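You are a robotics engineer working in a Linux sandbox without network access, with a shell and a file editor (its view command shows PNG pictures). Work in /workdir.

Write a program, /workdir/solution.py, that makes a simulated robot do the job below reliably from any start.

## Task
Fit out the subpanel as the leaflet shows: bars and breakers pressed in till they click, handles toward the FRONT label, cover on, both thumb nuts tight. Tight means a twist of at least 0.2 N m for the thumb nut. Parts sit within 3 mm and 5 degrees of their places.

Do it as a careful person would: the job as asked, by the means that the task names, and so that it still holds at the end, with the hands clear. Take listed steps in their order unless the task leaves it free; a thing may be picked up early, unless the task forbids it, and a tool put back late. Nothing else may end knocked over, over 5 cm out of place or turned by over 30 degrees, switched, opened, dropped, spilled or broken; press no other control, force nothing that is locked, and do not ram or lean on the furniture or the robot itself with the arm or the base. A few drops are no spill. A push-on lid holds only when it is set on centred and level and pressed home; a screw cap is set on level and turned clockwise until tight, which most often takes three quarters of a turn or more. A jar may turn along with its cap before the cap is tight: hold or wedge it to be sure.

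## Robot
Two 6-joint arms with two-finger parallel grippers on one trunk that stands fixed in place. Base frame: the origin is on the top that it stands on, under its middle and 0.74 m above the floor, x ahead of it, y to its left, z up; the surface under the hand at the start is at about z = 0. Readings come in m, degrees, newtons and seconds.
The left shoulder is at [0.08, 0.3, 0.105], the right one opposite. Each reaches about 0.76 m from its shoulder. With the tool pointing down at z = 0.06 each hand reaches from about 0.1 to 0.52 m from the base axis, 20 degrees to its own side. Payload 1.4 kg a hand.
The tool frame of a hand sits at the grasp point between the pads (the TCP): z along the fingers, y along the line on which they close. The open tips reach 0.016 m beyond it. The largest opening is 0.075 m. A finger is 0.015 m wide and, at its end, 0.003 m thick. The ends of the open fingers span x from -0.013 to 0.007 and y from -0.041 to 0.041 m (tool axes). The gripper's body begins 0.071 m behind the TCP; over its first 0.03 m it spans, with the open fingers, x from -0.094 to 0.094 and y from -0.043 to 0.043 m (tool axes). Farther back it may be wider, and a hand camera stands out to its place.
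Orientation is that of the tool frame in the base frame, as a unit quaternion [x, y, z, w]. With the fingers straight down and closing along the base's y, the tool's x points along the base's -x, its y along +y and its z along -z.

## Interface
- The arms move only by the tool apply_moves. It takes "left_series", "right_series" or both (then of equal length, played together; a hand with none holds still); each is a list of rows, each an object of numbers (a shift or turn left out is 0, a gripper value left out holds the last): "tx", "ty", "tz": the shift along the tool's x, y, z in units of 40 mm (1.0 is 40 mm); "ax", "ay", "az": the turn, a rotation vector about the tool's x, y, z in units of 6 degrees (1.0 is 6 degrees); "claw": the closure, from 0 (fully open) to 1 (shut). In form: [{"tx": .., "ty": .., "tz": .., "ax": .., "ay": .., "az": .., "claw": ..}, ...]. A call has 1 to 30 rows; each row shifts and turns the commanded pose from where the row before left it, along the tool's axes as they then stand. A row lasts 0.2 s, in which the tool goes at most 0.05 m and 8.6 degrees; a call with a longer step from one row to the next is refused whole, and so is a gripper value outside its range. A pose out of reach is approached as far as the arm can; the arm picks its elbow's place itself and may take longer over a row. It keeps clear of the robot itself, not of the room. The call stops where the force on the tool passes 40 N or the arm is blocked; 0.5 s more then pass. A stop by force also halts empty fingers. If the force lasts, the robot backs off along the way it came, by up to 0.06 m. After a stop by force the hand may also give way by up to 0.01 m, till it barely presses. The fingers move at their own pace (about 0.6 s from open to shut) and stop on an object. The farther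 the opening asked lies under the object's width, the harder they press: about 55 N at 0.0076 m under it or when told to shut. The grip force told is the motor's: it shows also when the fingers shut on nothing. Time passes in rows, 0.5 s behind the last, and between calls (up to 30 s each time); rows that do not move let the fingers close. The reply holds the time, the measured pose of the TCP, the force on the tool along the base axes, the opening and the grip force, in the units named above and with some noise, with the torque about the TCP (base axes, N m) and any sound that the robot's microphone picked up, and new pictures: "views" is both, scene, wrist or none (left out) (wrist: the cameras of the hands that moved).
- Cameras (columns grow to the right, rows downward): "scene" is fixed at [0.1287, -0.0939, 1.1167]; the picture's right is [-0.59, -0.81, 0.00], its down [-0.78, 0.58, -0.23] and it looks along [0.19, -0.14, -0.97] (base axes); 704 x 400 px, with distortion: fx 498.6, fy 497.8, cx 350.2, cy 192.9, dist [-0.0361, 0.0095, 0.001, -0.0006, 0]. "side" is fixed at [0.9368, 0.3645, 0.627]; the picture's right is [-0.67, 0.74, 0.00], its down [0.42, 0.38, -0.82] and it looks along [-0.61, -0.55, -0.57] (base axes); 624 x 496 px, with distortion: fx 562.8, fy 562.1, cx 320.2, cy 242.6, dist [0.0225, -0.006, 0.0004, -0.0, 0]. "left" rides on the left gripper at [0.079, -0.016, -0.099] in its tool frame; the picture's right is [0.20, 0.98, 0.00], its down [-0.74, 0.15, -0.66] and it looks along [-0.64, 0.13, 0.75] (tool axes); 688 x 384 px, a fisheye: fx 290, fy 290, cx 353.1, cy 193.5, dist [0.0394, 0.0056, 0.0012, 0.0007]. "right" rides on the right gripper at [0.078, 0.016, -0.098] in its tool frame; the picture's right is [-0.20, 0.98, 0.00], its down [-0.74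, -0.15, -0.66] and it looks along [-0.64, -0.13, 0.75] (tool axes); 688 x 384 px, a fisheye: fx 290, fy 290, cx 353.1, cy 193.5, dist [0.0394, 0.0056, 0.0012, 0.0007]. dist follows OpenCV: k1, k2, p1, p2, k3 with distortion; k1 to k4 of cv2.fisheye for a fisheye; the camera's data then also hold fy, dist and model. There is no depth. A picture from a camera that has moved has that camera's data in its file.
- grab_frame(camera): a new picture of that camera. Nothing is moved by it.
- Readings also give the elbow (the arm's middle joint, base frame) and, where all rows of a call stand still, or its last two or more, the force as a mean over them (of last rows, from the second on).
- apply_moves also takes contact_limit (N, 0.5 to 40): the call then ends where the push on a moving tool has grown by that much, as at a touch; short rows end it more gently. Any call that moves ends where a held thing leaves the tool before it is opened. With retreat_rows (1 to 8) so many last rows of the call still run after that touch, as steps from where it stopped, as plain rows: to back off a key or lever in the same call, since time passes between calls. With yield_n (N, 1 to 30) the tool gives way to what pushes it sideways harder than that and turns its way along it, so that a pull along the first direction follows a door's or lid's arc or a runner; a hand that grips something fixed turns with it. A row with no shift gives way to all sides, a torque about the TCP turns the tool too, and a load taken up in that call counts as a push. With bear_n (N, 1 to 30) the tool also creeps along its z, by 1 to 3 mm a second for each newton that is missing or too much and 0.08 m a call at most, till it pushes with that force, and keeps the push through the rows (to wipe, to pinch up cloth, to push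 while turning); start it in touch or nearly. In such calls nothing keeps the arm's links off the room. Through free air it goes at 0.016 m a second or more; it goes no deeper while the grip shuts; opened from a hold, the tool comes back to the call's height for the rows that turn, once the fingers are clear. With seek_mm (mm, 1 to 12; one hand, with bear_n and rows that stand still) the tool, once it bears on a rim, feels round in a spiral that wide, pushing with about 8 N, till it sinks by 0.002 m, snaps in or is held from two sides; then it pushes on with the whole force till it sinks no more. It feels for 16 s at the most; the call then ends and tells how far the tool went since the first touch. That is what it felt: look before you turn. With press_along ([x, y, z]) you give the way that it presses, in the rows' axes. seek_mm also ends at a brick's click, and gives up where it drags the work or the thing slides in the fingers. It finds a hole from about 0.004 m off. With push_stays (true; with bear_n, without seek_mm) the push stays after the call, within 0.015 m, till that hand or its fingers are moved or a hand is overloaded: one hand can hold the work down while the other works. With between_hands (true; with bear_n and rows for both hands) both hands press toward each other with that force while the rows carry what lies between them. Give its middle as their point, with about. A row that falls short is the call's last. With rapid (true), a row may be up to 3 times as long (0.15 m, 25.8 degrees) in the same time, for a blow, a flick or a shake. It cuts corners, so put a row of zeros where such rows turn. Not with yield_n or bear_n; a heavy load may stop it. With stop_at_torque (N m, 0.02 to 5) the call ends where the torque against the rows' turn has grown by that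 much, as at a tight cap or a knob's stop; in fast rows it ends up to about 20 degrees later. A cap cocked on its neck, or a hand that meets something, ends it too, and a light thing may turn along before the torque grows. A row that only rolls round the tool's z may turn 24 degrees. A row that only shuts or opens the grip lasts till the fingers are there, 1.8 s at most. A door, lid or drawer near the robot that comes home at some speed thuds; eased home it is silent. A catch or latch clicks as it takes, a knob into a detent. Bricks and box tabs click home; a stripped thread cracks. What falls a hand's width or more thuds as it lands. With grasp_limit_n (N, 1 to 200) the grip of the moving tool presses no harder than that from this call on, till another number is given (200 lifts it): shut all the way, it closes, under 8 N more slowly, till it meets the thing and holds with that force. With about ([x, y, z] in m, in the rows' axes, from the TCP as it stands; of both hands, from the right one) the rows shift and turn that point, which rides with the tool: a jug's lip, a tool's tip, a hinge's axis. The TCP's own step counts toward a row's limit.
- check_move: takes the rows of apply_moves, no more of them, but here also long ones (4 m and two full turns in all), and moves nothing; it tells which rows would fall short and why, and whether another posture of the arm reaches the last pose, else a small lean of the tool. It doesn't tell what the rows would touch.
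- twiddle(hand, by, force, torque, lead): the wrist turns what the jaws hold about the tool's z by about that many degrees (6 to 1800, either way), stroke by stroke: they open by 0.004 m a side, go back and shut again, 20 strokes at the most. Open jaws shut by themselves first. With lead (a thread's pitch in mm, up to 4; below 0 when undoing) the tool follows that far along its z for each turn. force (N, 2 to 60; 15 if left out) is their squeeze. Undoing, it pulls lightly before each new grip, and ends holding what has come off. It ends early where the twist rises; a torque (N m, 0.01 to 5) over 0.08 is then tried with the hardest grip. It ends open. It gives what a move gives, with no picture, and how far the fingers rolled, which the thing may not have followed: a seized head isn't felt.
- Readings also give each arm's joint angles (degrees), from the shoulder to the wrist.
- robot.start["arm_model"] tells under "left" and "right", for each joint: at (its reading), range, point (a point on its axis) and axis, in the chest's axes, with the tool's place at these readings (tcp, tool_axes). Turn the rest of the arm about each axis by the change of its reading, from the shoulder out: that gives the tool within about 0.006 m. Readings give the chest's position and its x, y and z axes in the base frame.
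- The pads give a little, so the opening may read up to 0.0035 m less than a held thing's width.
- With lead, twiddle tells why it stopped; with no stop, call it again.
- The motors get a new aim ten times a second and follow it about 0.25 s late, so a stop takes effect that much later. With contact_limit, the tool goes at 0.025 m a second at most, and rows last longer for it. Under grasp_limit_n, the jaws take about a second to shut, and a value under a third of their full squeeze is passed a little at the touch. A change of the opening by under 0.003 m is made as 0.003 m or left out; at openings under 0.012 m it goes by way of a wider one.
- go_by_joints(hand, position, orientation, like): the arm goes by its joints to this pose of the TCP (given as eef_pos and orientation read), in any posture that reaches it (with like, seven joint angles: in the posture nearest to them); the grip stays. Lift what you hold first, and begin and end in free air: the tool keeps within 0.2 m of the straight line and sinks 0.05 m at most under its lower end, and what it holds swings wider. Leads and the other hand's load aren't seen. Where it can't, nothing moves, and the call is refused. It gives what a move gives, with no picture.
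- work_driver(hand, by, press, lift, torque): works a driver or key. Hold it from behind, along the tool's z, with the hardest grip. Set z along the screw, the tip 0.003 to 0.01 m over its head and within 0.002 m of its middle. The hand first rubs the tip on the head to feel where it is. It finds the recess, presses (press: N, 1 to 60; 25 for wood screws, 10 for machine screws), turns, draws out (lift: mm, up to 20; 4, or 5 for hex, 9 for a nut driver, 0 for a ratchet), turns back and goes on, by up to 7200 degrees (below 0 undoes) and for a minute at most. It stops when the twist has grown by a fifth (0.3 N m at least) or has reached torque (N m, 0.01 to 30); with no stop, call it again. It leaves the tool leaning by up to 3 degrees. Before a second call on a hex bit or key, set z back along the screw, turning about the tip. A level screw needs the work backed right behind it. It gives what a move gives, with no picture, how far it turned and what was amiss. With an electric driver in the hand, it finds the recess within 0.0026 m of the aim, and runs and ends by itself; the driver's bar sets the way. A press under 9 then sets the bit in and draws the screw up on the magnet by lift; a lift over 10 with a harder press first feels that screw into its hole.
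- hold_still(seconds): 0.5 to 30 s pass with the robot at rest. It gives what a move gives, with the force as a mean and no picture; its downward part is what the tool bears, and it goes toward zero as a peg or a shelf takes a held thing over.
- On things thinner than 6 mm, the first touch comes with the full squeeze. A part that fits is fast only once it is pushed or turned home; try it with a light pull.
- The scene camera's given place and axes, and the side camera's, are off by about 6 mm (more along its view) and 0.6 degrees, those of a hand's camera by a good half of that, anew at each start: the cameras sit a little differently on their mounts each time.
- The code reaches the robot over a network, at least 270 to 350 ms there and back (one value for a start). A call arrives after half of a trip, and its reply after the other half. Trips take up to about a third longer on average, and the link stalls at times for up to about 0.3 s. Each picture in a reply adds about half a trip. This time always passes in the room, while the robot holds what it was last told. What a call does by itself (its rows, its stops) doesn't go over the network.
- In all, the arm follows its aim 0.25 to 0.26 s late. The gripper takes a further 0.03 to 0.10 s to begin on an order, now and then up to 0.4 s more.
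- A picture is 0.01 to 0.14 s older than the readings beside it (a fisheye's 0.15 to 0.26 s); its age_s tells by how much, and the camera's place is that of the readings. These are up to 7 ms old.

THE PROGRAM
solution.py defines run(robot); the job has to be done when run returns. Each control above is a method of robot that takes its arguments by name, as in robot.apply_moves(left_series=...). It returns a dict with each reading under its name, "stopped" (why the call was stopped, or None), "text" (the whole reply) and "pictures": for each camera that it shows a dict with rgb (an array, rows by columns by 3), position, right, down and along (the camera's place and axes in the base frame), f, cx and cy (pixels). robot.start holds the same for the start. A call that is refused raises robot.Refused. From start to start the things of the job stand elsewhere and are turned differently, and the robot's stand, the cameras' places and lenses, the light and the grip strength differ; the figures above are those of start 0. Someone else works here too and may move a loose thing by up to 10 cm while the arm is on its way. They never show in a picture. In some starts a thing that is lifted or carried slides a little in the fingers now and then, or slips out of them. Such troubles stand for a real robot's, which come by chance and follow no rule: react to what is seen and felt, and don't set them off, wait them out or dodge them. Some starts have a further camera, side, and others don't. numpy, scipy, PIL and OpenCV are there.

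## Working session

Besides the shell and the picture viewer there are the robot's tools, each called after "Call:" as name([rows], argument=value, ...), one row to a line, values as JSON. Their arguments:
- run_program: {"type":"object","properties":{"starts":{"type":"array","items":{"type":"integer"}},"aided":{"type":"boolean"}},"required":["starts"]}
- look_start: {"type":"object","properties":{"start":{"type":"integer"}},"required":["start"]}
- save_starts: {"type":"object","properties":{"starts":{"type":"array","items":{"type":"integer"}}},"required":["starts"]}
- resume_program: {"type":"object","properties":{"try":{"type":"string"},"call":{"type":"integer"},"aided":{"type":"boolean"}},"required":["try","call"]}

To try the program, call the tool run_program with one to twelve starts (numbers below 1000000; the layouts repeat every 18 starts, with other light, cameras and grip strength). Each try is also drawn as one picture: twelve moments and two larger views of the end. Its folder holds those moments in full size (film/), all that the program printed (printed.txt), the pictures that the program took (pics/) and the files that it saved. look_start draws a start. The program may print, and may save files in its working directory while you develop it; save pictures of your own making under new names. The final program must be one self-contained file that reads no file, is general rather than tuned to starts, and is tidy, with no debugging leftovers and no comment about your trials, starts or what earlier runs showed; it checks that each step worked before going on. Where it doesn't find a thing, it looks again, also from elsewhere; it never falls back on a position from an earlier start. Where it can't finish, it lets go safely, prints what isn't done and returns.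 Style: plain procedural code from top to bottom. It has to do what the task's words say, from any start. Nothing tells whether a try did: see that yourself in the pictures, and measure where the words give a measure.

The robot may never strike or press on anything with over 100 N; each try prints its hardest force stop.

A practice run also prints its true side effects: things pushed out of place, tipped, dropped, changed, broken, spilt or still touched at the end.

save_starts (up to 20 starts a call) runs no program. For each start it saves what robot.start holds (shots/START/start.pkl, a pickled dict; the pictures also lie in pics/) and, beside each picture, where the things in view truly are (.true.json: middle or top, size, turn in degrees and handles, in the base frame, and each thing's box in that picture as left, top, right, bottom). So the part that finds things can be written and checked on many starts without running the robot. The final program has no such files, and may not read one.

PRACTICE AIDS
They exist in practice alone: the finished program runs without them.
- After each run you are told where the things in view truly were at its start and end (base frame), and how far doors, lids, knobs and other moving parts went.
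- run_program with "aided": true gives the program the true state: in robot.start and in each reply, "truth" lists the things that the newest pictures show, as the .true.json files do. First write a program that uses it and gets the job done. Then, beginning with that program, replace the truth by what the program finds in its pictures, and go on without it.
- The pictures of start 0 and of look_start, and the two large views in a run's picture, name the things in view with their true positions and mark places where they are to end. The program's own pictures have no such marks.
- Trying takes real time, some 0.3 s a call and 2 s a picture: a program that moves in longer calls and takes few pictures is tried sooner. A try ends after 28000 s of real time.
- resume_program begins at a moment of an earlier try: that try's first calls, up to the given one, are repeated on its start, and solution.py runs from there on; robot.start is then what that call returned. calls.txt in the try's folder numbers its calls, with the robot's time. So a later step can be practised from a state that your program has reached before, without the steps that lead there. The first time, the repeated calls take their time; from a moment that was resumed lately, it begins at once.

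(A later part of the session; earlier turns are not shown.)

```bash
cd /workdir; cat src/00* 2>/dev/null; cat src/10_geometry.py src/20_shapes.py src/30_belief.py
```

```text
"""Fit out the subpanel: two bars, eleven breakers, the cover and two thumb nuts.

Every part has a small solid model. Fitting its edges to the pictures feeds one Kalman filter that
holds the places of the parts together with the errors of the arms and the cameras. Each part is
then fetched, looked at again in the fingers over its seat, pushed home and checked.
Lengths are in metres and angles in degrees; only the shapes are written in millimetres.
"""
import itertools
import re

import cv2
import numpy as np
from scipy.spatial import ConvexHull
from scipy.spatial.transform import Rotation

# ---------------------------------------------------------------- poses

X, Y, Z = 0, 1, 2
inv = np.linalg.inv
norm = np.linalg.norm


def shift(x=0.0, y=0.0, z=0.0):
    """Pose, or stack of poses, of a pure translation."""
    place = np.stack(np.broadcast_arrays(x, y, z), -1)
    pose = np.tile(np.eye(4), place.shape[:-1] + (1, 1))
    pose[..., :3, 3] = place
    return pose


def spin(axis, degrees):
    """Pose, or stack of poses, of a pure turn about a coordinate axis."""
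    angle = np.radians(degrees)
    pose = np.tile(np.eye(4), np.shape(angle) + (1, 1))
    i, j = (axis + 1) % 3, (axis + 2) % 3
    pose[..., i, i] = pose[..., j, j] = np.cos(angle)
    pose[..., j, i] = np.sin(angle)
    pose[..., i, j] = -np.sin(angle)
    return pose


def from_twist(twist):
    """Pose from a shift followed by a rotation vector in radians."""
    pose = np.eye(4)
    pose[:3, :3] = cv2.Rodrigues(np.array(twist[3:], float))[0]
    pose[:3, 3] = twist[:3]
    return pose


def to_twist(pose):
    return np.r_[pose[:3, 3], Rotation.from_matrix(pose[:3, :3]).as_rotvec()]


def adjoint(pose):
    """Matrix that carries a twist from the pose's own frame to the frame it is given in."""
    matrix = np.zeros((6, 6))
    matrix[:3, :3] = matrix[3:, 3:] = pose[:3, :3]
    matrix[:3, 3:] = np.cross(pose[:3, 3], pose[:3, :3].T).T
    return matrix


def transform(pose, points):
    return np.asarray(points) @ np.swapaxes(pose[..., :3, :3], -1, -2) + (
        pose[..., None, :3, 3] if pose.ndim > 2 else pose[:3, 3])


def apart(a, b):
    """Distance and angle between two poses."""
    twist = to_twist(inv(a) @ b)
    return norm(twist[:3]), np.degrees(norm(twist[3:]))


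def spread(*sigmas):
    """Covariance of a twist from three lengths in millimetres and three angles in degrees."""
    return np.diag(np.r_[np.array(sigmas[:3]) / 1000, np.radians(sigmas[3:])] ** 2)


# ---------------------------------------------------------------- kinematics

SIDE = {"left": 1.0, "right": -1.0}
DOWN = spin(Y, 180)
JOINT_AXES = (Z, Y, Y, Y, X, Z)
JOINT_LOW = np.array([-140.0, -88.0, 2.0, -88.0, -88.0, -118.0])
JOINT_HIGH = np.array([140.0, 118.0, 175.0, 88.0, 88.0, 118.0])
STIFFNESS = np.radians([80.0, 80.0, 80.0, 10.0, 10.0, 10.0])  # N m per degree
STICTION = np.array([0.1, 0.45, 0.4, 0.2, 0.15, 0.17])
UPPER_ARM, FOREARM, WRIST_LINK = 0.264, (0.245, 0.0, 0.06), 0.074
WRIST_TO_TCP = (0.044, 0.0, 0.1663)


def shoulder(hand):
    return np.array([0.06, 0.3 * SIDE[hand], 0.105])


def links(hand, joints):
    """Poses of the six links and of the tool for one or many sets of joint angles."""
    q = np.moveaxis(np.asarray(joints, float), -1, 0)
    steps = [shift(*shoulder(hand)) @ spin(Z, q[0]), shift(0.02) @ spin(Y, q[1]),
             shift(z=UPPER_ARM) @ spin(Y, q[2] - 90), shift(*FOREARM) @ spin(Y, q[3] - 90),
             shift(z=-WRIST_LINK) @ spin(X, q[4]), DOWN @ spin(Z, q[5]), shift(*WRIST_TO_TCP)]
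    return list(itertools.accumulate(steps, np.matmul))


def forward(hand, joints):
    return links(hand, joints)[-1]


def inverse(hand, pose):
    """Joint angles for one or many tool poses; not a number where the arm is too short."""
    wrist = pose[..., :3, 3] - pose[..., :3, :3] @ WRIST_TO_TCP - shoulder(hand)
    yaw = np.degrees(np.arctan2(wrist[..., 1], wrist[..., 0]))
    local = spin(Z, -yaw) @ pose
    lean = np.degrees(np.arcsin(np.clip(local[..., 1, 2], -1, 1)))
    pitch = np.arctan2(-local[..., 0, 2], -local[..., 2, 2])
    rest = DOWN @ spin(X, -lean) @ spin(Y, -np.degrees(pitch)) @ local
    roll = np.degrees(np.arctan2(rest[..., 1, 0], rest[..., 0, 0]))
    out = np.hypot(wrist[..., 0], wrist[..., 1]) - 0.02 + WRIST_LINK * np.sin(pitch)
    up = wrist[..., 2] + WRIST_LINK * np.cos(pitch)
    a, b = UPPER_ARM, norm(FOREARM)
    cosine = (out ** 2 + up ** 2 - a * a - b * b) / (2 * a * b)
    bend = np.arccos(np.where(np.abs(cosine) <= 1, cosine, np.nan))
    lift = np.degrees(np.arctan2(out, up) - np.arctan2(b * np.sin(bend), a + b * np.cos(bend)))
    elbow = np.degrees(bend + np.arctan2(FOREARM[2], FOREARM[0]))
    return np.stack([yaw, lift, elbow, np.degrees(pitch) + 180 - lift - elbow, lean, roll], -1)


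def room_in_joints(joints):
    """Degrees left to the nearest joint limit or to the stretched elbow; negative out of reach."""
    room = np.minimum(joints - JOINT_LOW, JOINT_HIGH - joints).min(-1)
    return np.nan_to_num(np.minimum(room, (joints[..., 2] - 22) / 2), nan=-90.0)


def joint_twists(chain):
    """The base-frame twist of each joint for one radian, as columns."""
    return np.array([adjoint(link)[:, 3 + axis] for link, axis in zip(chain, JOINT_AXES)]).T


def jacobian(hand, joints):
    """Shift of the TCP and turn of the tool along the base axes for one radian of each joint."""
    chain = links(hand, joints)
    return adjoint(shift(*-chain[-1][:3, 3])) @ joint_twists(chain)


def gravity_torques(chain):
    """Rough torque of the arm's own weight about each joint."""
    at = [link[:3, 3] for link in chain]
    masses = [(1.2, (at[1] + at[2]) / 2, 2), (1.0, (at[2] + at[3]) / 2, 3), (0.7, at[4], 4),
              (0.8, transform(chain[-1], (-0.03, 0.0, -0.1)), 6)]
    twists = joint_twists(chain)
    return sum((np.arange(6) < borne_by) * (-9.8 * mass * np.array([0, 0, 1, y, -x, 0]) @ twists)
               for mass, (x, y, _), borne_by in masses)


# ---------------------------------------------------------------- shapes
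# A part's frame: x to the right along the panel, y to the rear, z up from its underside.

TABLE, STEEL, SILVER, BLACK = (150, 146, 135), (122, 125, 132), (138, 140, 146), (42, 42, 44)
WHITE, BRASS, COPPER, FINGER = (188, 183, 173), (125, 92, 25), (110, 45, 20), (62, 62, 63)
PAINT = {"red": (170, 35, 28), "blue": (30, 75, 150), "yellow": (185, 150, 20), "green": (45, 125, 55)}
SLOT_PITCH = 25.4
BREAKER_ROW = ("green", "red", "red", "blue", "yellow", "blue", "blue", "red", "yellow", "red", "blue")


def solid(corners, colour):
    """A convex solid from its corners."""
    points = np.array(corners, float) / 1000
    hull = ConvexHull(points)
    planes, face = np.unique(np.round(hull.equations, 5) + 0.0, axis=0, return_inverse=True)
    edges = {tuple(sorted(np.delete(triangle, k))) for i, triangle in enumerate(hull.simplices)
             for k in range(3) if face[i] != face[hull.neighbors[i, k]]}
    middle = (points.max(0) + points.min(0)) / 2
    return {"points": points, "planes": planes, "edges": points[np.array(sorted(edges))], "middle": middle,
            "radius": norm(points - middle, axis=1).max(), "colour": np.array(colour, float)}


def box(xs, ys, zs, colour):
    return solid(list(itertools.product(xs, ys, zs)), colour)


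def circle(radius, corners):
    angles = np.arange(corners) * 2 * np.pi / corners
    return radius * np.c_[np.cos(angles), np.sin(angles)]


def post(x, y, radius, zs, colour, corners=12):
    return solid([(x + a, y + b, z) for a, b in circle(radius, corners) for z in zs], colour)


def assemble(solids):
    """A shape made of convex solids, with the arrays that drawing it needs."""
    points = np.concatenate([s["points"] for s in solids])
    middle = (points.max(0) + points.min(0)) / 2
    return {"solids": solids, "points": points, "middle": middle, "radius": norm(points - middle, axis=1).max(),
            "edges": np.concatenate([s["edges"] for s in solids]),
            "owner": np.concatenate([[k] * len(s["edges"]) for k, s in enumerate(solids)]),
            "middles": np.array([s["middle"] for s in solids]), "radii": np.array([s["radius"] for s in solids])}


def enclosure_shape():
    solids = [box((-167, 167), (-84, 84), (0, 4.4), (68, 68, 70)),
              box((-157, 157), (-37.5, 37.5), (4.4, 10), BLACK),
              box((-152, 152), (-53.7, -45), (4.4, 4.6), (100, 97, 92))]
    for k in range(12):
        x = (k - 5.5) * SLOT_PITCH
        solids.append(box((x - 1.1, x + 1.1), (-9, 9), (10, 20.3), COPPER))
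    rail = ((37.5, 4.4), (37.5, 17.1), (39.5, 21.8), (44, 21.8), (44, 4.4))
    for s, colour in ((-1, (50, 150, 70)), (1, WHITE)):
        solids += [box((-168, 168), (s * 82.1, s * 84.9), (0, 52), STEEL),
                   box((s * 165.2, s * 168), (-84.9, 84.9), (0, 52), STEEL),
                   solid([(x, s * y, z) for x in (-157.8, 157.8) for y, z in rail], BLACK),
                   post(s * 150, s * 64, 7.4, (4.4, 52), STEEL),
                   post(s * 150, s * 64, 3.1, (52, 66), SILVER)]
        for end in (-1, 1):
            x, y = s * 30 + end * 36.3, s * 62
            length = (x - 8.4, x + 8.4)
            solids += [box(length, (y - 8.7, y + 8.7), (4.4, 30.2), colour),
                       box((x + end * 4, x + end * 8.4), (y - 8.7, y + 8.7), (30.2, 35), colour),
                       box(length, (y - 8.7, y - 5.3), (30.2, 35), colour),
                       box(length, (y + 5.3, y + 8.7), (30.2, 35), colour)]
    return assemble(solids)


def breaker_shape(colour):
    slots = (-SLOT_PITCH / 2, SLOT_PITCH / 2) if colour == "green" else (0.0,)
    extra = slots[-1]
    half = 11.8 + extra
    walls = [[(-half, 13), (-half, 2), (2 - half, 0)]]
    for x in slots:
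        walls += [[(x + s * 1.5, 13), (x + s * 1.5, 2.5), (x + s * 3, 0)] for s in (-1, 1)]
    walls.append([(half, 13), (half, 2), (half - 2, 0)])
    feet = [solid([(x, y, z) for x, z in a + b for y in (-37, 37)], BLACK) for a, b in zip(walls[::2], walls[1::2])]
    return assemble(feet + [box((-half, half), (-37, 37), (13, 40), BLACK),
                            box((-half, half), (-21.9, 21.9), (40, 56.1), BLACK),
                            box((-10.5 - extra, 10.5 + extra), (-19.2, 5.5), (56.1, 56.4), PAINT[colour]),
                            box((-7 - extra, 7 + extra), (-14.6, -6.2), (56.1, 65.8), PAINT[colour]),
                            box((-7.5, 7.5), (7.8, 18.7), (56.1, 56.4), WHITE)])


def bar_shape(metal, screws):
    solids = [box((-40, 40), (-4.9, 4.9), (0, 14.5), metal)]
    for x in np.arange(-3, 4) * 11.1:
        solids += [post(x, 0, 3.2, (14.5, 16.5), screws, 8),
                   solid([(x + a, y, 6.3 + b) for a, b in circle(2.05, 8) for y in (-5, 5)], (25, 25, 25))]
    return assemble(solids)


def cover_shape():
    solids = []
    for s in (-1, 1):
        solids += [box((-170, 170), (s * 23.1, s * 87), (0, 3), STEEL),
                   box((s * 154, s * 170), (-23.1, 23.1), (0, 3), STEEL),
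                   box((-29.2, 29.2), (s * 52.6, s * 63.6), (3, 17.8), BLACK)]
    return assemble(solids)


def nut_shape():
    return assemble([post(0, 0, 12.55, (4.5, 16), BRASS, 18), post(0, 0, 7, (0, 4.5), BRASS),
                     post(0, 0, 2.7, (-0.1, 16.1), (20, 15, 5))])


# Sections of a finger in the tool frame: z, the span in x, and the span in y from its pad outward.
FINGER_SECTIONS = ((15.6, (-5.4, 6.5), (0.0, 2.7)), (-9.0, (-26.2, 6.2), (0.5, 7.1)),
                   (-43.5, (-58.7, 6.8), (3.2, 20.6)), (-60.0, (-94.0, 7.5), (3.2, 24.0)))


def gripper_shape(width):
    solids = [box((-94, 12), (-66, 66), (-95, -57), FINGER)]
    for s in (-1, 1):
        sections = [[(x, s * (500 * width + y), z) for x in xs for y in ys] for z, xs, ys in FINGER_SECTIONS]
        solids += [solid(a + b, FINGER) for a, b in zip(sections, sections[1:])]
    return assemble(solids)


SHAPES = {"enclosure": enclosure_shape(), "cover": cover_shape(), "nut": nut_shape(),
          "brass": bar_shape(BRASS, PAINT["green"]), "silver": bar_shape(SILVER, SILVER),
          **{colour: breaker_shape(colour) for colour in PAINT}}


# ---------------------------------------------------------------- what is believed
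# A frame has a pose in its parent (None: the base) and six entries in the filter for that pose's
# error. An arm's tool frame also has the joints' errors: for each joint an offset, and gains on
# its gravity torque, on the sign of that torque and on the side of its backlash.

JOINT_ERROR_MEAN = np.array([[0, 0, 0, 0, 0, 0], [0, .07, 0, .33, .3, 0], [0, 0, 0, .07, .22, .1],
                             [-.1, -.02, -.02, -.03, -.05, -.01]])
JOINT_ERROR_SIGMA = np.array([[1, .8, .8, 2.5, 2.5, 3], [0, .04, .06, .12, .4, .1], [0, .05, .05, .1, .15, .25],
                              [.04, .02, .02, .03, .03, .03]])
TOOL_WANDER = spread(1.0, 1.0, 0.8, 0.2, 0.2, 0.25)

belief = {"covariance": np.zeros((0, 0)), "frames": []}
arms = {}
cameras = {}
things = []
seats = []


def grow_filter(covariance):
    """Make room in the filter for new errors and return their indices."""
    old, new = len(belief["covariance"]), len(covariance)
    belief["covariance"] = np.pad(belief["covariance"], (0, new))
    belief["covariance"][old:, old:] = covariance
    return np.arange(old, old + new)


def new_frame(parent, pose, covariance, **more):
    frame = {"parent": parent, "pose": pose, "at": grow_filter(covariance), **more}
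    belief["frames"].append(frame)
    return frame


def reset_frame(frame, parent, pose, covariance):
    """Put a frame somewhere else and forget what was known about it."""
    frame.update(parent=parent, pose=pose)
    belief["covariance"][frame["at"]] = belief["covariance"][:, frame["at"]] = 0
    loosen(frame, covariance)


def turn_frame(frame, turn):
    """Describe a symmetric thing by a frame that is turned so in it."""
    at, change = frame["at"], adjoint(inv(turn))
    frame["pose"] = frame["pose"] @ turn
    belief["covariance"][at] = change @ belief["covariance"][at]
    belief["covariance"][:, at] = belief["covariance"][:, at] @ change.T


def loosen(frame, covariance):
    belief["covariance"][np.ix_(frame["at"], frame["at"])] += covariance


def on_table(pose, millimetres, degrees):
    """Covariance, in its own frame, of a thing that may slide and turn on the table."""
    to_own = adjoint(inv(pose) @ shift(*pose[:3, 3]))
    return to_own @ spread(millimetres, millimetres, 0.15, 0.1, 0.1, degrees) @ to_own.T


def about_tcp(pose, *sigmas):
    """Covariance, in its own frame, of a held thing that may shift along and turn about the tool's axes."""
    to_own = adjoint(inv(pose))
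    return to_own @ spread(*sigmas) @ to_own.T


def joint_features(arm, joints):
    torque = gravity_torques(links(arm["hand"], joints))
    return np.array([np.ones(6), torque, np.tanh(torque / 0.15), arm["lash"]])


def locate(frame):
    """Pose of a frame in the base, and its base-frame twist for each error in the filter."""
    if frame is None:
        return np.eye(4), np.zeros((6, len(belief["covariance"])))
    pose, slope = locate(frame["parent"])
    if "joints" in frame:
        features = frame["features"]
        chain = links(frame["hand"], frame["joints"] + (frame["errors"] * features).sum(0))
        twists = np.radians(adjoint(pose) @ joint_twists(chain))
        slope[:, frame["errors_at"]] = (twists[:, None] * features).reshape(6, -1)
        pose = pose @ chain[-1]
    pose = pose @ frame["pose"]
    slope[:, frame["at"]] = adjoint(pose)
    return pose, slope


def where(frame):
    return locate(frame)[0]


def correct(errors):
    for frame in belief["frames"]:
        frame["pose"] = frame["pose"] @ from_twist(errors[frame["at"]])
        if "joints" in frame:
            frame["errors"] = frame["errors"] + errors[frame["errors_at"]].reshape(4, 6)


def relative(frame, camera):
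    """Pose of a frame in a camera, and its twist in its own axes for each error in the filter."""
    (pose, slope), (eye, eye_slope) = locate(frame), locate(camera)
    return inv(eye) @ pose, adjoint(inv(pose)) @ (slope - eye_slope)


def learn(frame, camera, fit):
    """Take a fitted pose of a frame in a camera into the filter."""
    slope = relative(frame, camera)[1]
    gain = belief["covariance"] @ slope.T @ inv(fit["prior"])
    covariance = belief["covariance"] - gain @ (fit["prior"] - fit["posterior"]) @ gain.T
    belief["covariance"] = (covariance + covariance.T) / 2
    for _ in range(2):
        correct(gain @ to_twist(inv(relative(frame, camera)[0]) @ fit["pose"]))


def read_tool(reply, hand):
    pose = shift(*reply[hand + "_eef_pos"])
    pose[:3, :3] = Rotation.from_quat(reply[hand + "_orientation"]).as_matrix()
    return pose


def read_joints(reply, hand):
    """Joint angles from the readings, with their rounding evened out against the tool's pose."""
    told, side = reply[hand + "_joint angles"], SIDE[hand]
    joints = np.array([-side * told[0], told[1], told[3], told[4], side * (told[5] - 90), -side * told[6]])
    tool, read = forward(hand, joints), read_tool(reply, hand)
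    miss = np.r_[read[:3, 3] - tool[:3, 3], to_twist(read @ inv(tool))[3:], np.zeros(6)]
    weight = np.repeat([1 / 6e-5, 1 / 9e-4, 1 / 7e-4, 1 / 7e-4], 3)
    slope = np.r_[jacobian(hand, joints), np.eye(6)]
    return joints + np.degrees(np.linalg.lstsq(slope * weight[:, None], miss * weight, rcond=None)[0])


def picture_pose(picture):
    pose = shift(*picture["position"])
    u, _, v = np.linalg.svd(np.array([picture["right"], picture["down"], picture["along"]]).T)
    pose[:3, :3] = u @ v
    return pose


def set_up(start):
    """Begin the filter with both arms and all cameras as they are read at the start."""
    belief.update(covariance=np.zeros((0, 0)), frames=[])
    things.clear()
    cameras.clear()
    for hand in SIDE:
        foot = shift(*shoulder(hand)[:2])
        about_foot = adjoint(foot)
        base = new_frame(None, foot @ spin(Y, -0.8) @ inv(foot),
                         about_foot @ spread(8, 4, 2, 0.3, 0.7, 0.2) @ about_foot.T)
        arm = arms[hand] = new_frame(base, np.eye(4), TOOL_WANDER, hand=hand, joints=read_joints(start, hand),
                                     errors=JOINT_ERROR_MEAN.copy(), lash=np.zeros(6), sag=np.zeros(6),
                                     aim=read_tool(start, hand), adrift=True, holds=None, grasp=None, latched=False,
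                                     width=None)
        arm["errors_at"] = grow_filter(np.diag(JOINT_ERROR_SIGMA.ravel() ** 2))
    for name, picture in start["pictures"].items():
        if name in arms:
            mount = inv(read_tool(start, name)) @ picture_pose(picture)
            cameras[name] = new_frame(arms[name], mount, spread(2.5, 2.5, 5, 0.35, 0.35, 0.35))
        else:
            cameras[name] = new_frame(None, picture_pose(picture), spread(5, 5, 10, 0.5, 0.5, 0.5))
    take_readings(start)


def take_readings(reply):
    """Follow the arms to their new readings; what was known of a tool's wander fades as it moves."""
    for hand, arm in arms.items():
        joints = read_joints(reply, hand)
        distance, angle = apart(forward(hand, arm["joints"]), forward(hand, joints))
        kept = np.exp(-distance / 0.15 - angle / 45)
        belief["covariance"][arm["at"]] *= kept
        belief["covariance"][:, arm["at"]] *= kept
        loosen(arm, (1 - kept ** 2) * TOOL_WANDER)
        arm["pose"] = from_twist(kept * to_twist(arm["pose"]))
        arm["lash"] = np.clip(arm["lash"] + (joints - arm["joints"]) / 0.1, -1, 1)
        arm.update(joints=joints, features=joint_features(arm, joints), told=reply[hand + "_joint angles"])
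        width = reply[hand + "_width"]
        if arm["width"] is None or abs(width - arm["width"]) > 2e-4:
            arm.update(width=width, shape=gripper_shape(width))


def joints_for(arm, pose):
    """The joint readings at which the tool truly has this pose (or these poses, near each other)."""
    joints = inverse(arm["hand"], inv(arm["parent"]["pose"]) @ pose @ inv(arm["pose"]))
    flat = joints.reshape(-1, 6)
    reached = flat[np.isfinite(flat).all(1)]
    features = joint_features(arm, reached[len(reached) // 2]) if len(reached) else arm["features"]
    return joints - (arm["errors"] * features).sum(0)


def tool_at(arm, joints):
    """The true poses of the tool at these joint readings."""
    offset = (arm["errors"] * arm["features"]).sum(0)
    return arm["parent"]["pose"] @ forward(arm["hand"], joints + offset) @ arm["pose"]
```

```bash
cd /workdir; cat src/40_vision.py src/50_room.py
```

```text
# ---------------------------------------------------------------- seeing

MODEL_ERROR = spread(0.2, 0.2, 0.2, 0.1, 0.1, 0.1)
FISHEYE_RADIUS = 335
GOOD_FIT, SURE_FIT = 0.42, 0.52


def project(picture, points):
    """Pixels of points given in the camera's frame."""
    x, y, z = np.moveaxis(np.asarray(points), -1, 0)
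    k = picture["dist"]
    if picture["model"] == "fisheye":
        radius = np.hypot(x, y) + 1e-12
        angle = np.arctan2(radius, z)
        t = angle * angle
        scale = angle * (1 + t * (k[0] + t * (k[1] + t * (k[2] + t * k[3])))) / radius
        u, v = x * scale, y * scale
    else:
        a, b = np.clip(x / np.maximum(z, 1e-3), -2, 2), np.clip(y / np.maximum(z, 1e-3), -2, 2)
        r = a * a + b * b
        scale = 1 + r * (k[0] + r * (k[1] + r * k[4]))
        u = a * scale + 2 * k[2] * a * b + k[3] * (r + 2 * a * a)
        v = b * scale + k[2] * (r + 2 * b * b) + 2 * k[3] * a * b
    return np.stack([picture["f"] * u + picture["cx"], picture["fy"] * v + picture["cy"]], -1)


def sight_lines(picture, pixels):
    """Unit rays, in the camera's frame, through pixels."""
    centre, focal = np.array([picture["cx"], picture["cy"]]), np.array([picture["f"], picture["fy"]])
    flat = (pixels - centre) / focal
    for _ in range(4):
        if picture["model"] == "fisheye":
            angle = norm(flat, axis=-1, keepdims=True)
            rays = np.concatenate([flat * np.sinc(angle / np.pi), np.cos(angle)], -1)
        else:
            rays = np.concatenate([flat, np.ones_like(flat[..., :1])], -1)
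        flat = flat + 0.93 * (pixels - project(picture, rays)) / focal
    return rays / norm(rays, axis=-1, keepdims=True)


def in_picture(picture, pixels, margin=4):
    height, width = picture["rgb"].shape[:2]
    u, v = np.moveaxis(pixels, -1, 0)
    inside = (u > margin) & (u < width - 1 - margin) & (v > margin) & (v < height - 1 - margin)
    if picture["model"] == "fisheye":
        inside &= np.hypot(u - picture["cx"], v - picture["cy"]) < FISHEYE_RADIUS - margin
    return inside


def scenery(camera, without=()):
    """The grippers and the known things, each with its pose in the camera; and the table's pose there."""
    from_base = inv(where(camera))
    frames = [f for f in [*arms.values(), *things] if not f.get("lost") and not any(f is w for w in without)]
    return {"table": from_base, "bodies": [(frame, from_base @ where(frame)) for frame in frames]}


def cast(scene, rays):
    """For each ray: the distance to what it meets, which body and solid that is, its colour and its normal."""
    up = scene["table"][:3, Z]
    depth = (up @ scene["table"][:3, 3]) / np.minimum(rays @ up, -1e-3) + 2e-4
    body, part = np.full(len(rays), -1), np.full(len(rays), -1)
    colour, normal = np.tile(np.array(TABLE, float), (len(rays), 1)), np.tile(up, (len(rays), 1))
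    for number, (frame, pose) in enumerate(scene["bodies"]):
        shape, eye = frame["shape"], inv(pose)[:3, 3]
        local = rays @ pose[:3, :3]
        near = np.flatnonzero(passes_near(local, (shape["middle"] - eye)[None], shape["radius"])[:, 0])
        hits = passes_near(local[near], shape["middles"] - eye, shape["radii"])
        for k in np.flatnonzero(hits.any(0)):
            planes, i = shape["solids"][k]["planes"], near[hits[:, k]]
            rate = local[i] @ planes[:, :3].T + 1e-12
            reach = -(planes[:, :3] @ eye + planes[:, 3]) / rate
            entries = np.where(rate < 0, reach, -np.inf)
            entry = entries.max(1)
            met = (entry < np.where(rate > 0, reach, np.inf).min(1)) & (entry > 0) & (entry < depth[i])
            i = i[met]
            depth[i], body[i], part[i], colour[i] = entry[met], number, k, shape["solids"][k]["colour"]
            normal[i] = planes[entries[met].argmax(1), :3] @ pose[:3, :3].T
    return depth, body, part, colour, normal


def passes_near(rays, centres, radii):
    """Which rays meet which spheres."""
    outside = (centres ** 2).sum(1) - radii ** 2
    return rays @ centres.T > np.where(outside > 0, np.sqrt(np.abs(outside)), -9.0)


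def outline(picture, scene, frame, pose, gap=3.0):
    """Points on the frame's edges that should show in the picture, with the change of colour across each.

    Where that change is slight or one side is a mirror, its sign can't be foretold. Brass keeps only its hue,
    and silver only that it is bluer than the table where it faces up.
    """
    shape = frame["shape"]
    scene = {"table": scene["table"], "bodies": [(frame, pose)] + [b for b in scene["bodies"] if b[0] is not frame]}
    ends = project(picture, transform(pose, shape["edges"]))
    lengths = norm(ends[:, 1] - ends[:, 0], axis=1)
    counts = np.clip(np.round(lengths / gap), lengths > 0.7, 150).astype(int)
    edge = np.repeat(np.arange(len(counts)), counts)
    along = (np.arange(len(edge)) - np.repeat(np.cumsum(counts) - counts, counts) + 0.5) / counts[edge]
    run = shape["edges"][edge, 1] - shape["edges"][edge, 0]
    points = shape["edges"][edge, 0] + run * along[:, None]
    seen = transform(pose, points)
    pixels = project(picture, seen)
    inside = in_picture(picture, pixels) & (seen[:, Z] > 0.01)
    points, run, seen, pixels, edge = (a[inside] for a in (points, run, seen, pixels, edge))
    across = (project(picture, transform(pose, points + run * 1e-3)) - pixels)[:, ::-1] * (1, -1)
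    across /= norm(across, axis=1, keepdims=True) + 1e-12
    step = 1.2 if picture["model"] == "fisheye" else 0.6
    rays = sight_lines(picture, np.concatenate([pixels - step * across, pixels + step * across, pixels]))
    depth, body, part, colour, normal = (a.reshape(3, len(points), *a.shape[1:]) for a in cast(scene, rays))
    distance = norm(seen, axis=1)
    own = (body[:2] == 0) & (part[:2] == shape["owner"][edge])
    grippers = [k for k, (other, _) in enumerate(scene["bodies"]) if k and "joints" in other]
    shown = (depth[2] > distance - 0.0012) & own.any(0) & (own | (depth[:2] > distance - 0.012)).all(0)
    shown &= ~np.isin(body, grippers).any(0)
    mirror, upward = (colour[:2] == SILVER).all(-1), normal @ scene["table"][:3, Z]
    rim = mirror.any(0) & ((body[0] != body[1]) | (part[0] != part[1]))
    bluer = np.diff(1.0 * (mirror & (upward[:2] > 0.7)), axis=0)[0] * ((body[:2] < 0) | mirror).all(0)
    bluer *= shape["radii"][shape["owner"][edge]] > 0.01
    repainted = (np.abs(colour[0] - colour[1]).max(1) > 10) | (body[0] != body[1]) | rim
    shown &= repainted | ((normal[0] * normal[1]).sum(1) < 0.7)
    if "joints" in frame:
        shown &= (body[:2] != 0).any(0) & (points[:, Z] > -0.03)
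    lit = colour * (0.72 + 0.28 * upward)[..., None]
    contrast = lit[1] - lit[0]
    contrast -= 0.75 * contrast.mean(1, keepdims=True) * (colour[:2] == BRASS).all(-1).any(0)[:, None]
    strength = norm(contrast, axis=1)
    trust = np.clip(strength / 80, np.maximum(0.3 + 0.2 * rim, 0.7 * np.abs(bluer)), 1)
    edges = {"points": points, "pixels": pixels, "across": across, "trust": trust, "bluer": bluer,
             "hue": contrast / (strength[:, None] + 1e-6), "signed": strength > 60 + 70 * mirror.any(0)}
    return {key: values[shown] for key, values in edges.items()}


def pixel_slopes(picture, pose, points):
    """How each point's pixel moves with each entry of a twist in the thing's own frame."""
    here = project(picture, transform(pose, points))
    return np.stack([(project(picture, transform(pose @ from_twist(step * 1e-5), points)) - here) / 1e-5
                     for step in np.eye(6)], -1)


def blueness(colours):
    """How blue colours are, in light or in shade."""
    return colours @ np.float32((-0.5, -0.5, 1)) / (colours.mean(-1) + 25)


def colour_slopes(picture, blur):
    """The picture's gradients at one blur: of its colours, relative to the local brightness, and of its blueness."""
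    if ("slopes", blur) not in picture:
        soft = cv2.GaussianBlur(picture["rgb"].astype(np.float32), (0, 0), blur)
        light, blue = soft.mean(2, keepdims=True) + 25, 6 * blueness(soft)
        both = [np.dstack([cv2.Sobel(soft, -1, *way) / light, cv2.Sobel(blue, -1, *way)]) for way in ((1, 0), (0, 1))]
        picture["slopes", blur] = np.dstack(both).reshape(-1, 8) * (blur * 0.31)
    return picture["slopes", blur]


def edge_scores(picture, edges, pixels, blur):
    """How well the picture's gradients agree with each edge point, for many sets of pixels to lay them on."""
    height, width = picture["rgb"].shape[:2]
    by_blue, across = edges["bluer"] != 0, edges["across"]
    hue = np.c_[np.where(edges["signed"][:, None], edges["hue"], 0.58) * ~by_blue[:, None], edges["bluer"]]
    wanted = np.concatenate([hue * across[:, :1], hue * across[:, 1:]], 1).astype(np.float32)
    u, v = np.moveaxis(np.clip(np.rint(pixels), 0, (width - 1, height - 1)).astype(np.int32), -1, 0)
    found = np.einsum("knc,nc->kn", colour_slopes(picture, blur)[v * width + u], wanted)
    return np.where(edges["signed"] | by_blue, np.clip(found, -0.1, 0.45), np.minimum(np.abs(found), 0.25))


def search(picture, edges, slopes, tries):
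    """Annealed random search for the unit-normal parameters that lay the edges best on the picture's."""
    random = np.random.default_rng(0)
    chosen = random.permutation(np.flatnonzero(edges["trust"] >= min(0.55, np.quantile(edges["trust"], 0.7))))[:200]
    edges = {key: values[chosen] for key, values in edges.items()}
    across, slopes = edges["across"], slopes[chosen]
    moves = np.einsum("nc,ncp->np", across, slopes)
    guesses = np.r_[np.zeros((1, 6)), random.normal(size=(tries, 6))]
    finest = np.clip(np.sqrt((moves ** 2).sum(1).mean()) / 2, 1.3, 3.0)
    for stage, blur in enumerate(np.minimum([3, 3, 2, 2, 1.3, 1.3], np.ceil(finest) if finest > 1.3 else 1.3)):
        pixels = edges["pixels"] + (guesses @ slopes.reshape(-1, 6).T).reshape(len(guesses), -1, 2)
        score = edge_scores(picture, edges, pixels, blur).mean(1) - 0.002 * (guesses ** 2).sum(1)
        best = guesses[np.argsort(-score)[:30 - 5 * stage]]
        scatter = np.linalg.cholesky(inv(3 * np.eye(6) + moves.T @ moves / len(moves) * 3.7 / blur ** 2))
        copies = np.repeat(best, 400 // len(best), 0)
        guesses = np.r_[best, copies + random.normal(size=copies.shape) @ scatter.T]
    return best[0]


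def match_edges(picture, edges, reach):
    """For each edge point: how far across it the picture's edge lies, and how clear that edge is (0 to 1)."""
    if "soft" not in picture:
        picture["soft"] = cv2.GaussianBlur(picture["rgb"].astype(np.float32), (0, 0), 0.6)
    steps = np.arange(-reach - 0.5, reach + 0.51, 0.5)
    across = edges["across"][:, None]
    line = edges["pixels"][:, None] + across * steps[:, None]
    profile = sum(cv2.remap(picture["soft"], (line + aside * across[..., ::-1] * (1, -1)).astype(np.float32), None,
                            cv2.INTER_LINEAR, borderMode=cv2.BORDER_REPLICATE) for aside in (-1, 0, 1)) / 3
    change = profile[:, 2:] - profile[:, :-2]
    response = np.where(edges["signed"][:, None], np.einsum("nsc,nc->ns", change, edges["hue"]), norm(change, axis=2))
    response /= profile[:, 1:-1].mean(2) + 25
    before, middle, after = response[:, :-2], response[:, 1:-1], response[:, 2:]
    peaks = (middle >= after) & (middle > before)
    best = np.where(peaks, middle * np.exp(-(steps[2:-2] / reach) ** 2), -1).argmax(1)[:, None]
    a, b, c, peak = (np.take_along_axis(v, best, 1)[:, 0] for v in (before, middle, after, peaks))
    offset = steps[2:-2][best[:, 0]] + 0.5 * np.clip(0.5 * (a - c) / np.minimum(a - 2 * b + c, -1e-6), -0.5, 0.5)
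    return offset, np.clip((b - 0.03) / 0.12, 0, 1) * peak


def fit_pose(picture, scene, frame, guess, prior):
    """The pose in the camera at which the frame's edges agree best with the picture and with the prior.

    Its "support" is the share of the edges that the picture confirms. None if too little of it is in view.
    """
    gap = np.clip(frame["shape"]["radius"] * picture["f"] / norm(transform(guess, frame["shape"]["middle"])) / 35, 1.5, 5)
    pose, edges = guess, outline(picture, scene, frame, guess, gap)
    if len(edges["points"]) < 20:
        return None
    scatter = np.linalg.cholesky(prior) * 1.3
    slopes = pixel_slopes(picture, pose, edges["points"]) @ scatter
    doubt = np.sqrt((slopes ** 2).sum((1, 2)).mean())
    if doubt > 1.5:
        pose = pose @ from_twist(scatter @ search(picture, edges, slopes, int(np.clip(15 * doubt ** 2, 300, 3000))))
    firmness = inv(prior)
    for reach in (3.0, 2.0, 1.5):
        if doubt > 1.5 and reach > 1.5:
            edges = outline(picture, scene, frame, pose, gap)
            if len(edges["points"]) < 20:
                return None
        edges["pixels"] = project(picture, transform(pose, edges["points"]))
        offset, clarity = match_edges(picture, edges, reach)
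        trust = edges["trust"]
        moves = np.einsum("nc,ncp->np", edges["across"], pixel_slopes(picture, pose, edges["points"]))
        strayed, step = to_twist(inv(guess) @ pose), np.zeros(6)
        for _ in range(4):
            miss = offset - moves @ step
            weight = trust * clarity / (1 + (3 * miss / reach) ** 2)
            information = moves.T * weight * min(1, 40 / max(weight.sum(), 1)) / 0.4 ** 2
            step = np.linalg.solve(information @ moves + firmness, information @ offset - firmness @ strayed)
        pose = pose @ from_twist(step)
    agreed = np.minimum(2 * clarity, 1) * (np.abs(offset - moves @ step) < 0.8)
    if edges["bluer"].any():
        tinted = np.clip(edge_scores(picture, edges, edges["pixels"][None], 1.3)[0] / 0.15, 0, 1)
        agreed = np.where(edges["bluer"], (agreed + tinted) / 2, agreed)
    strayed = to_twist(inv(guess) @ pose)
    return {"pose": pose, "prior": prior, "posterior": inv(information @ moves + firmness),
            "support": agreed @ trust ** 2 / (trust ** 2).sum(), "count": (trust ** 2).sum() * gap,
            "surprise": np.sqrt(strayed @ firmness @ strayed), "edges": edges, "agreed": agreed}


def measure(picture, camera, frame, slack=0.0):
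    """Fit a frame where the filter expects it, give or take some slack."""
    guess, slope = relative(frame, camera)
    prior = slope @ belief["covariance"] @ slope.T + MODEL_ERROR + slack
    return fit_pose(picture, scenery(camera), frame, guess, prior)


def sight(picture, camera, frame, slack=None):
    """Measure a frame and, if the fit is good, learn from it. Returns the fit, or None if it isn't in view.

    With slack, a frame that fits clearly better a little off its place is taken to have slid there.
    """
    fit = measure(picture, camera, frame)
    if fit and slack is not None and (fit["support"] < 0.85 or fit["surprise"] > 4):
        slid = measure(picture, camera, frame, slack)
        if slid and slid["support"] > max(fit["support"] + 0.06 * (fit["surprise"] < 4), SURE_FIT):
            loosen(frame, slack)
            fit = slid
    if fit:
        fit["good"] = fit["support"] > GOOD_FIT - 0.1 * (frame.get("kind") == "enclosure") and fit["surprise"] < 6
        if fit["good"]:
            learn(frame, camera, fit)
    return fit


# ---------------------------------------------------------------- room to move in

CELL = 0.002
MAP_CORNER = np.array([-0.3, -0.9])
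MAP_SIZE = (560, 860)
room = {"fixed": np.zeros(MAP_SIZE, np.float32), "calibrated": False, "surveyed": False,
        "ground": [],  # places where things have been seen to stand
        "shunned": [],  # places where setting a part down has failed
        "in vain": [],  # places where a look found nothing
        "refuted": []}  # kinds and places of finds that a closer look did not bear out


def cells(points):
    """Map indices under points."""
    index = np.rint(np.nan_to_num((points[..., :2] - MAP_CORNER) / CELL)).astype(int)
    return np.clip(index[..., 0], 0, MAP_SIZE[0] - 1), np.clip(index[..., 1], 0, MAP_SIZE[1] - 1)


def draw_blocks(blocks):
    """Height map of convex blocks, each given by its corners."""
    heights = np.zeros(MAP_SIZE, np.float32)
    for corners in sorted(blocks, key=lambda c: c[:, Z].max()):
        footprint = cv2.convexHull(np.rint((corners[:, :2] - MAP_CORNER)[:, ::-1] / CELL * 16).astype(np.int32))
        cv2.fillConvexPoly(heights, footprint, float(corners[:, Z].max()), shift=4)
    return heights


def pillar(place, radius, height):
    """The corners of a round block."""
    return np.c_[circle(radius, 12) + place, np.full(12, height)]


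def widen(heights, radius):
    size = 2 * round(radius / CELL) + 1
    return cv2.dilate(heights, cv2.getStructuringElement(cv2.MORPH_ELLIPSE, (size, size)))


def map_things(without=None):
    """The heights of the known things."""
    blocks = []
    for thing in things:
        if thing is not without and not thing["lost"] and not is_held(thing):
            pose = where(thing)
            blocks += [transform(pose, s["points"]) for s in thing["shape"]["solids"]]
    return draw_blocks(blocks)


def height_map(without=None):
    """The heights of all that stands on the table."""
    return np.maximum(room["fixed"], map_things(without))


def is_held(thing):
    return any(arm["holds"] is thing for arm in arms.values())


def hand_points(hand, width):
    """Points, in the tool frame, on the fingers, the gripper's body, its motor and its camera."""
    depths = [section[0] for section in FINGER_SECTIONS]
    points = []
    for z in (15.9, 10, 3, -4, -11, -18, -25, -32, -39, -45):
        x0, x1, y0, y1 = (np.interp(-z, np.negative(depths), [section[i][j] for section in FINGER_SECTIONS])
                          for i in (1, 2) for j in (0, 1))
        outline = [(x, y1) for x in np.linspace(x0, x1, int((x1 - x0) / 18) + 2)] + [(x0, y0)] * (z < -20)
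        points += [(x, s * (500 * width + y), z) for x, y in outline for s in (-1, 1)]
    points += [(x, s * (500 * width + y), -51)
               for x in (-96, -87, -78, -69, -45, -20, 7) for y in (3, 13, 24) for s in (-1, 1)]
    points += itertools.product((-94, -41, 12), np.linspace(-45, 45, 7), (-71,))
    points += itertools.product((-94, -60), (-45, 0, 45), (-101,))
    points += [(a - 44, b, z) for a, b in circle(38, 8) for z in (-130, -165, -200)]
    points += itertools.product((66, 98), -16 * SIDE[hand] + np.array([-15, 15]), (-88, -122))
    points += [(x, -10 * SIDE[hand], -104) for x in (15, 40)]
    return np.array(points) / 1000


def part_points(shape):
    """Points spread along a shape's longer edges."""
    points = []
    for a, b in shape["edges"]:
        if norm(b - a) > 0.008:
            points += list(np.linspace(a, b, int(norm(b - a) / 0.02) + 2))
    return np.array(points)[np.unique(np.round(np.array(points) / 0.008), axis=0, return_index=True)[1]]


def load_points(arm, width):
    """Points, in the tool frame, on a hand and on what it holds."""
    part = arm["holds"]
    held = transform(part["pose"], part_points(part["shape"])) if part else np.zeros((0, 3))
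    return np.r_[hand_points(arm["hand"], width), held]


def headroom(heights, poses, points):
    """For each pose, the least height of the points over what is under them."""
    placed = transform(poses, points)
    return (placed[..., Z] - heights[cells(placed)]).min(-1)


def arm_headroom(arm, joints, heights):
    """The same for the forearm and the wrist."""
    chain = links(arm["hand"], joints)
    elbow, wrist, hand = (chain[k][..., :3, 3] for k in (2, 3, 4))
    placed = np.stack([hand, wrist, (2 * wrist + elbow) / 3, (wrist + 2 * elbow) / 3], -2)
    outside = norm(placed[..., :2] - shoulder(arm["hand"])[:2], axis=-1) > 0.12
    return np.where(outside, placed[..., Z] - 0.045 - heights[cells(placed)], 1.0).min(-1)


def self_clearance(arm, joints, points):
    """How much farther the hand's points are from the upper arm and the shoulder than the robot demands."""
    chain = links(arm["hand"], joints)
    x, y, z = np.moveaxis(transform(inv(chain[1]) @ chain[-1], points), -1, 0)
    along = np.clip(z, 0, UPPER_ARM)
    return (np.sqrt(x * x + y * y + (z - along) ** 2) - 0.058 + 0.2 * np.minimum(along, 0.1)).min(-1)


def raised(arm, pose, rise):
    """Joint readings with the tool so much higher, leaning outward only as far as it must; None if it can't be."""
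    outward = pose[:2, 3] - shoulder(arm["hand"])[:2]
    heading = spin(Z, np.degrees(np.arctan2(outward[1], outward[0])))
    leans = heading @ spin(Y, -np.arange(0.0, min(60, 1 + 400 * rise), 1.5)) @ inv(heading)
    joints = joints_for(arm, shift(*pose[:3, 3] + (0, 0, rise)) @ leans @ shift(*-pose[:3, 3]) @ pose)
    fine = np.flatnonzero(room_in_joints(joints) > (1.5 if rise else -2))
    return joints[fine[0]] if len(fine) else None


def between(start, end, step=0.015, turn=4.0):
    """Poses along the straight way from one pose to another, without the first."""
    distance, angle = apart(start, end)
    twist = to_twist(inv(start) @ end)
    count = int(max(distance / step, angle / turn)) + 1
    return np.array([start @ from_twist(twist * k / count) for k in range(1, count + 1)])


def swing(start, end):
    """Joint readings along the straight way between two of them."""
    return np.linspace(start, end, int((np.abs(end - start) / (2, 2, 2, 4, 4, 6)).max()) + 2)


def room_along(arm, way, heights, points):
    """The least room that the arm and its load have on a way."""
    return min(headroom(heights, tool_at(arm, way), points).min(), arm_headroom(arm, way, heights).min(),
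               0.015 + self_clearance(arm, way, points).min())


def column(arm, pose, rise):
    """Joint readings for the tool ever higher over a pose, from this rise on, as far as the joints allow."""
    steps = (raised(arm, pose, height) for height in np.arange(rise, 0.36, 0.015))
    return list(itertools.takewhile(lambda joints: joints is not None, steps))


def level_way(arm, up, down, heights, points):
    """A way up one column, straight across and down the other, as low as is safe; with the room on it."""
    levels = [tool_at(arm, np.array(steps))[:, Z, 3] for steps in (up, down)]
    best, best_room = None, -np.inf
    for level in np.arange(min(levels[0][0], levels[1][0]), 0.4, 0.015):
        i, j = (np.abs(steps - level).argmin() for steps in levels)
        across = swing(up[i], down[j])
        spare = room_along(arm, across, heights, points)
        if spare > best_room:
            best, best_room = [*up[:i], *across, *down[:j][::-1]], spare
        if best_room > 0.02:
            break
    return best, best_room


def detour(arm, up, down, heights, points):
    """The same by way of a posture aside, for where something tall is in the way."""
    middle = (up[0] + down[0]) / 2
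    middle[1:5] = 5, 90, 55, 0
    asides = middle + np.random.default_rng(0).uniform(-1, 1, (100, 6)) * (35, 30, 35, 30, 25, 40)
    best, best_room = None, -np.inf
    for aside in asides[(room_in_joints(asides) > 3) & (tool_at(arm, asides)[:, Z, 3] < 0.35)]:
        if best_room < min(0.02, room_along(arm, aside[None], heights, points)):
            rooms = [[min(room_along(arm, swing(joints, aside), heights, points), 0.021) for joints in steps[::2]]
                     for steps in (up, down)]
            i, j = (2 * np.argmax(spares) for spares in rooms)
            if min(map(max, rooms)) > best_room:
                best = [*up[:i], *swing(up[i], aside), *swing(aside, down[j]), *down[:j][::-1]]
                best_room = min(map(max, rooms))
    return best, best_room


def find_way(arm, goal, rise=0.0):
    """Joint readings that take the tool up, across and down to so much above a goal; None if no way is clear."""
    up, down = column(arm, where(arm), 0.0), column(arm, goal, rise)
    heights, points = height_map(), load_points(arm, arm["width"])
    for margin, planner in itertools.product((0.016, 0.006), (level_way, detour)) if up and down else ():
        way, spare = planner(arm, up, down, widen(heights, margin), points)
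        if spare > 0.004:
            return np.array(way[1:])
    return None
```

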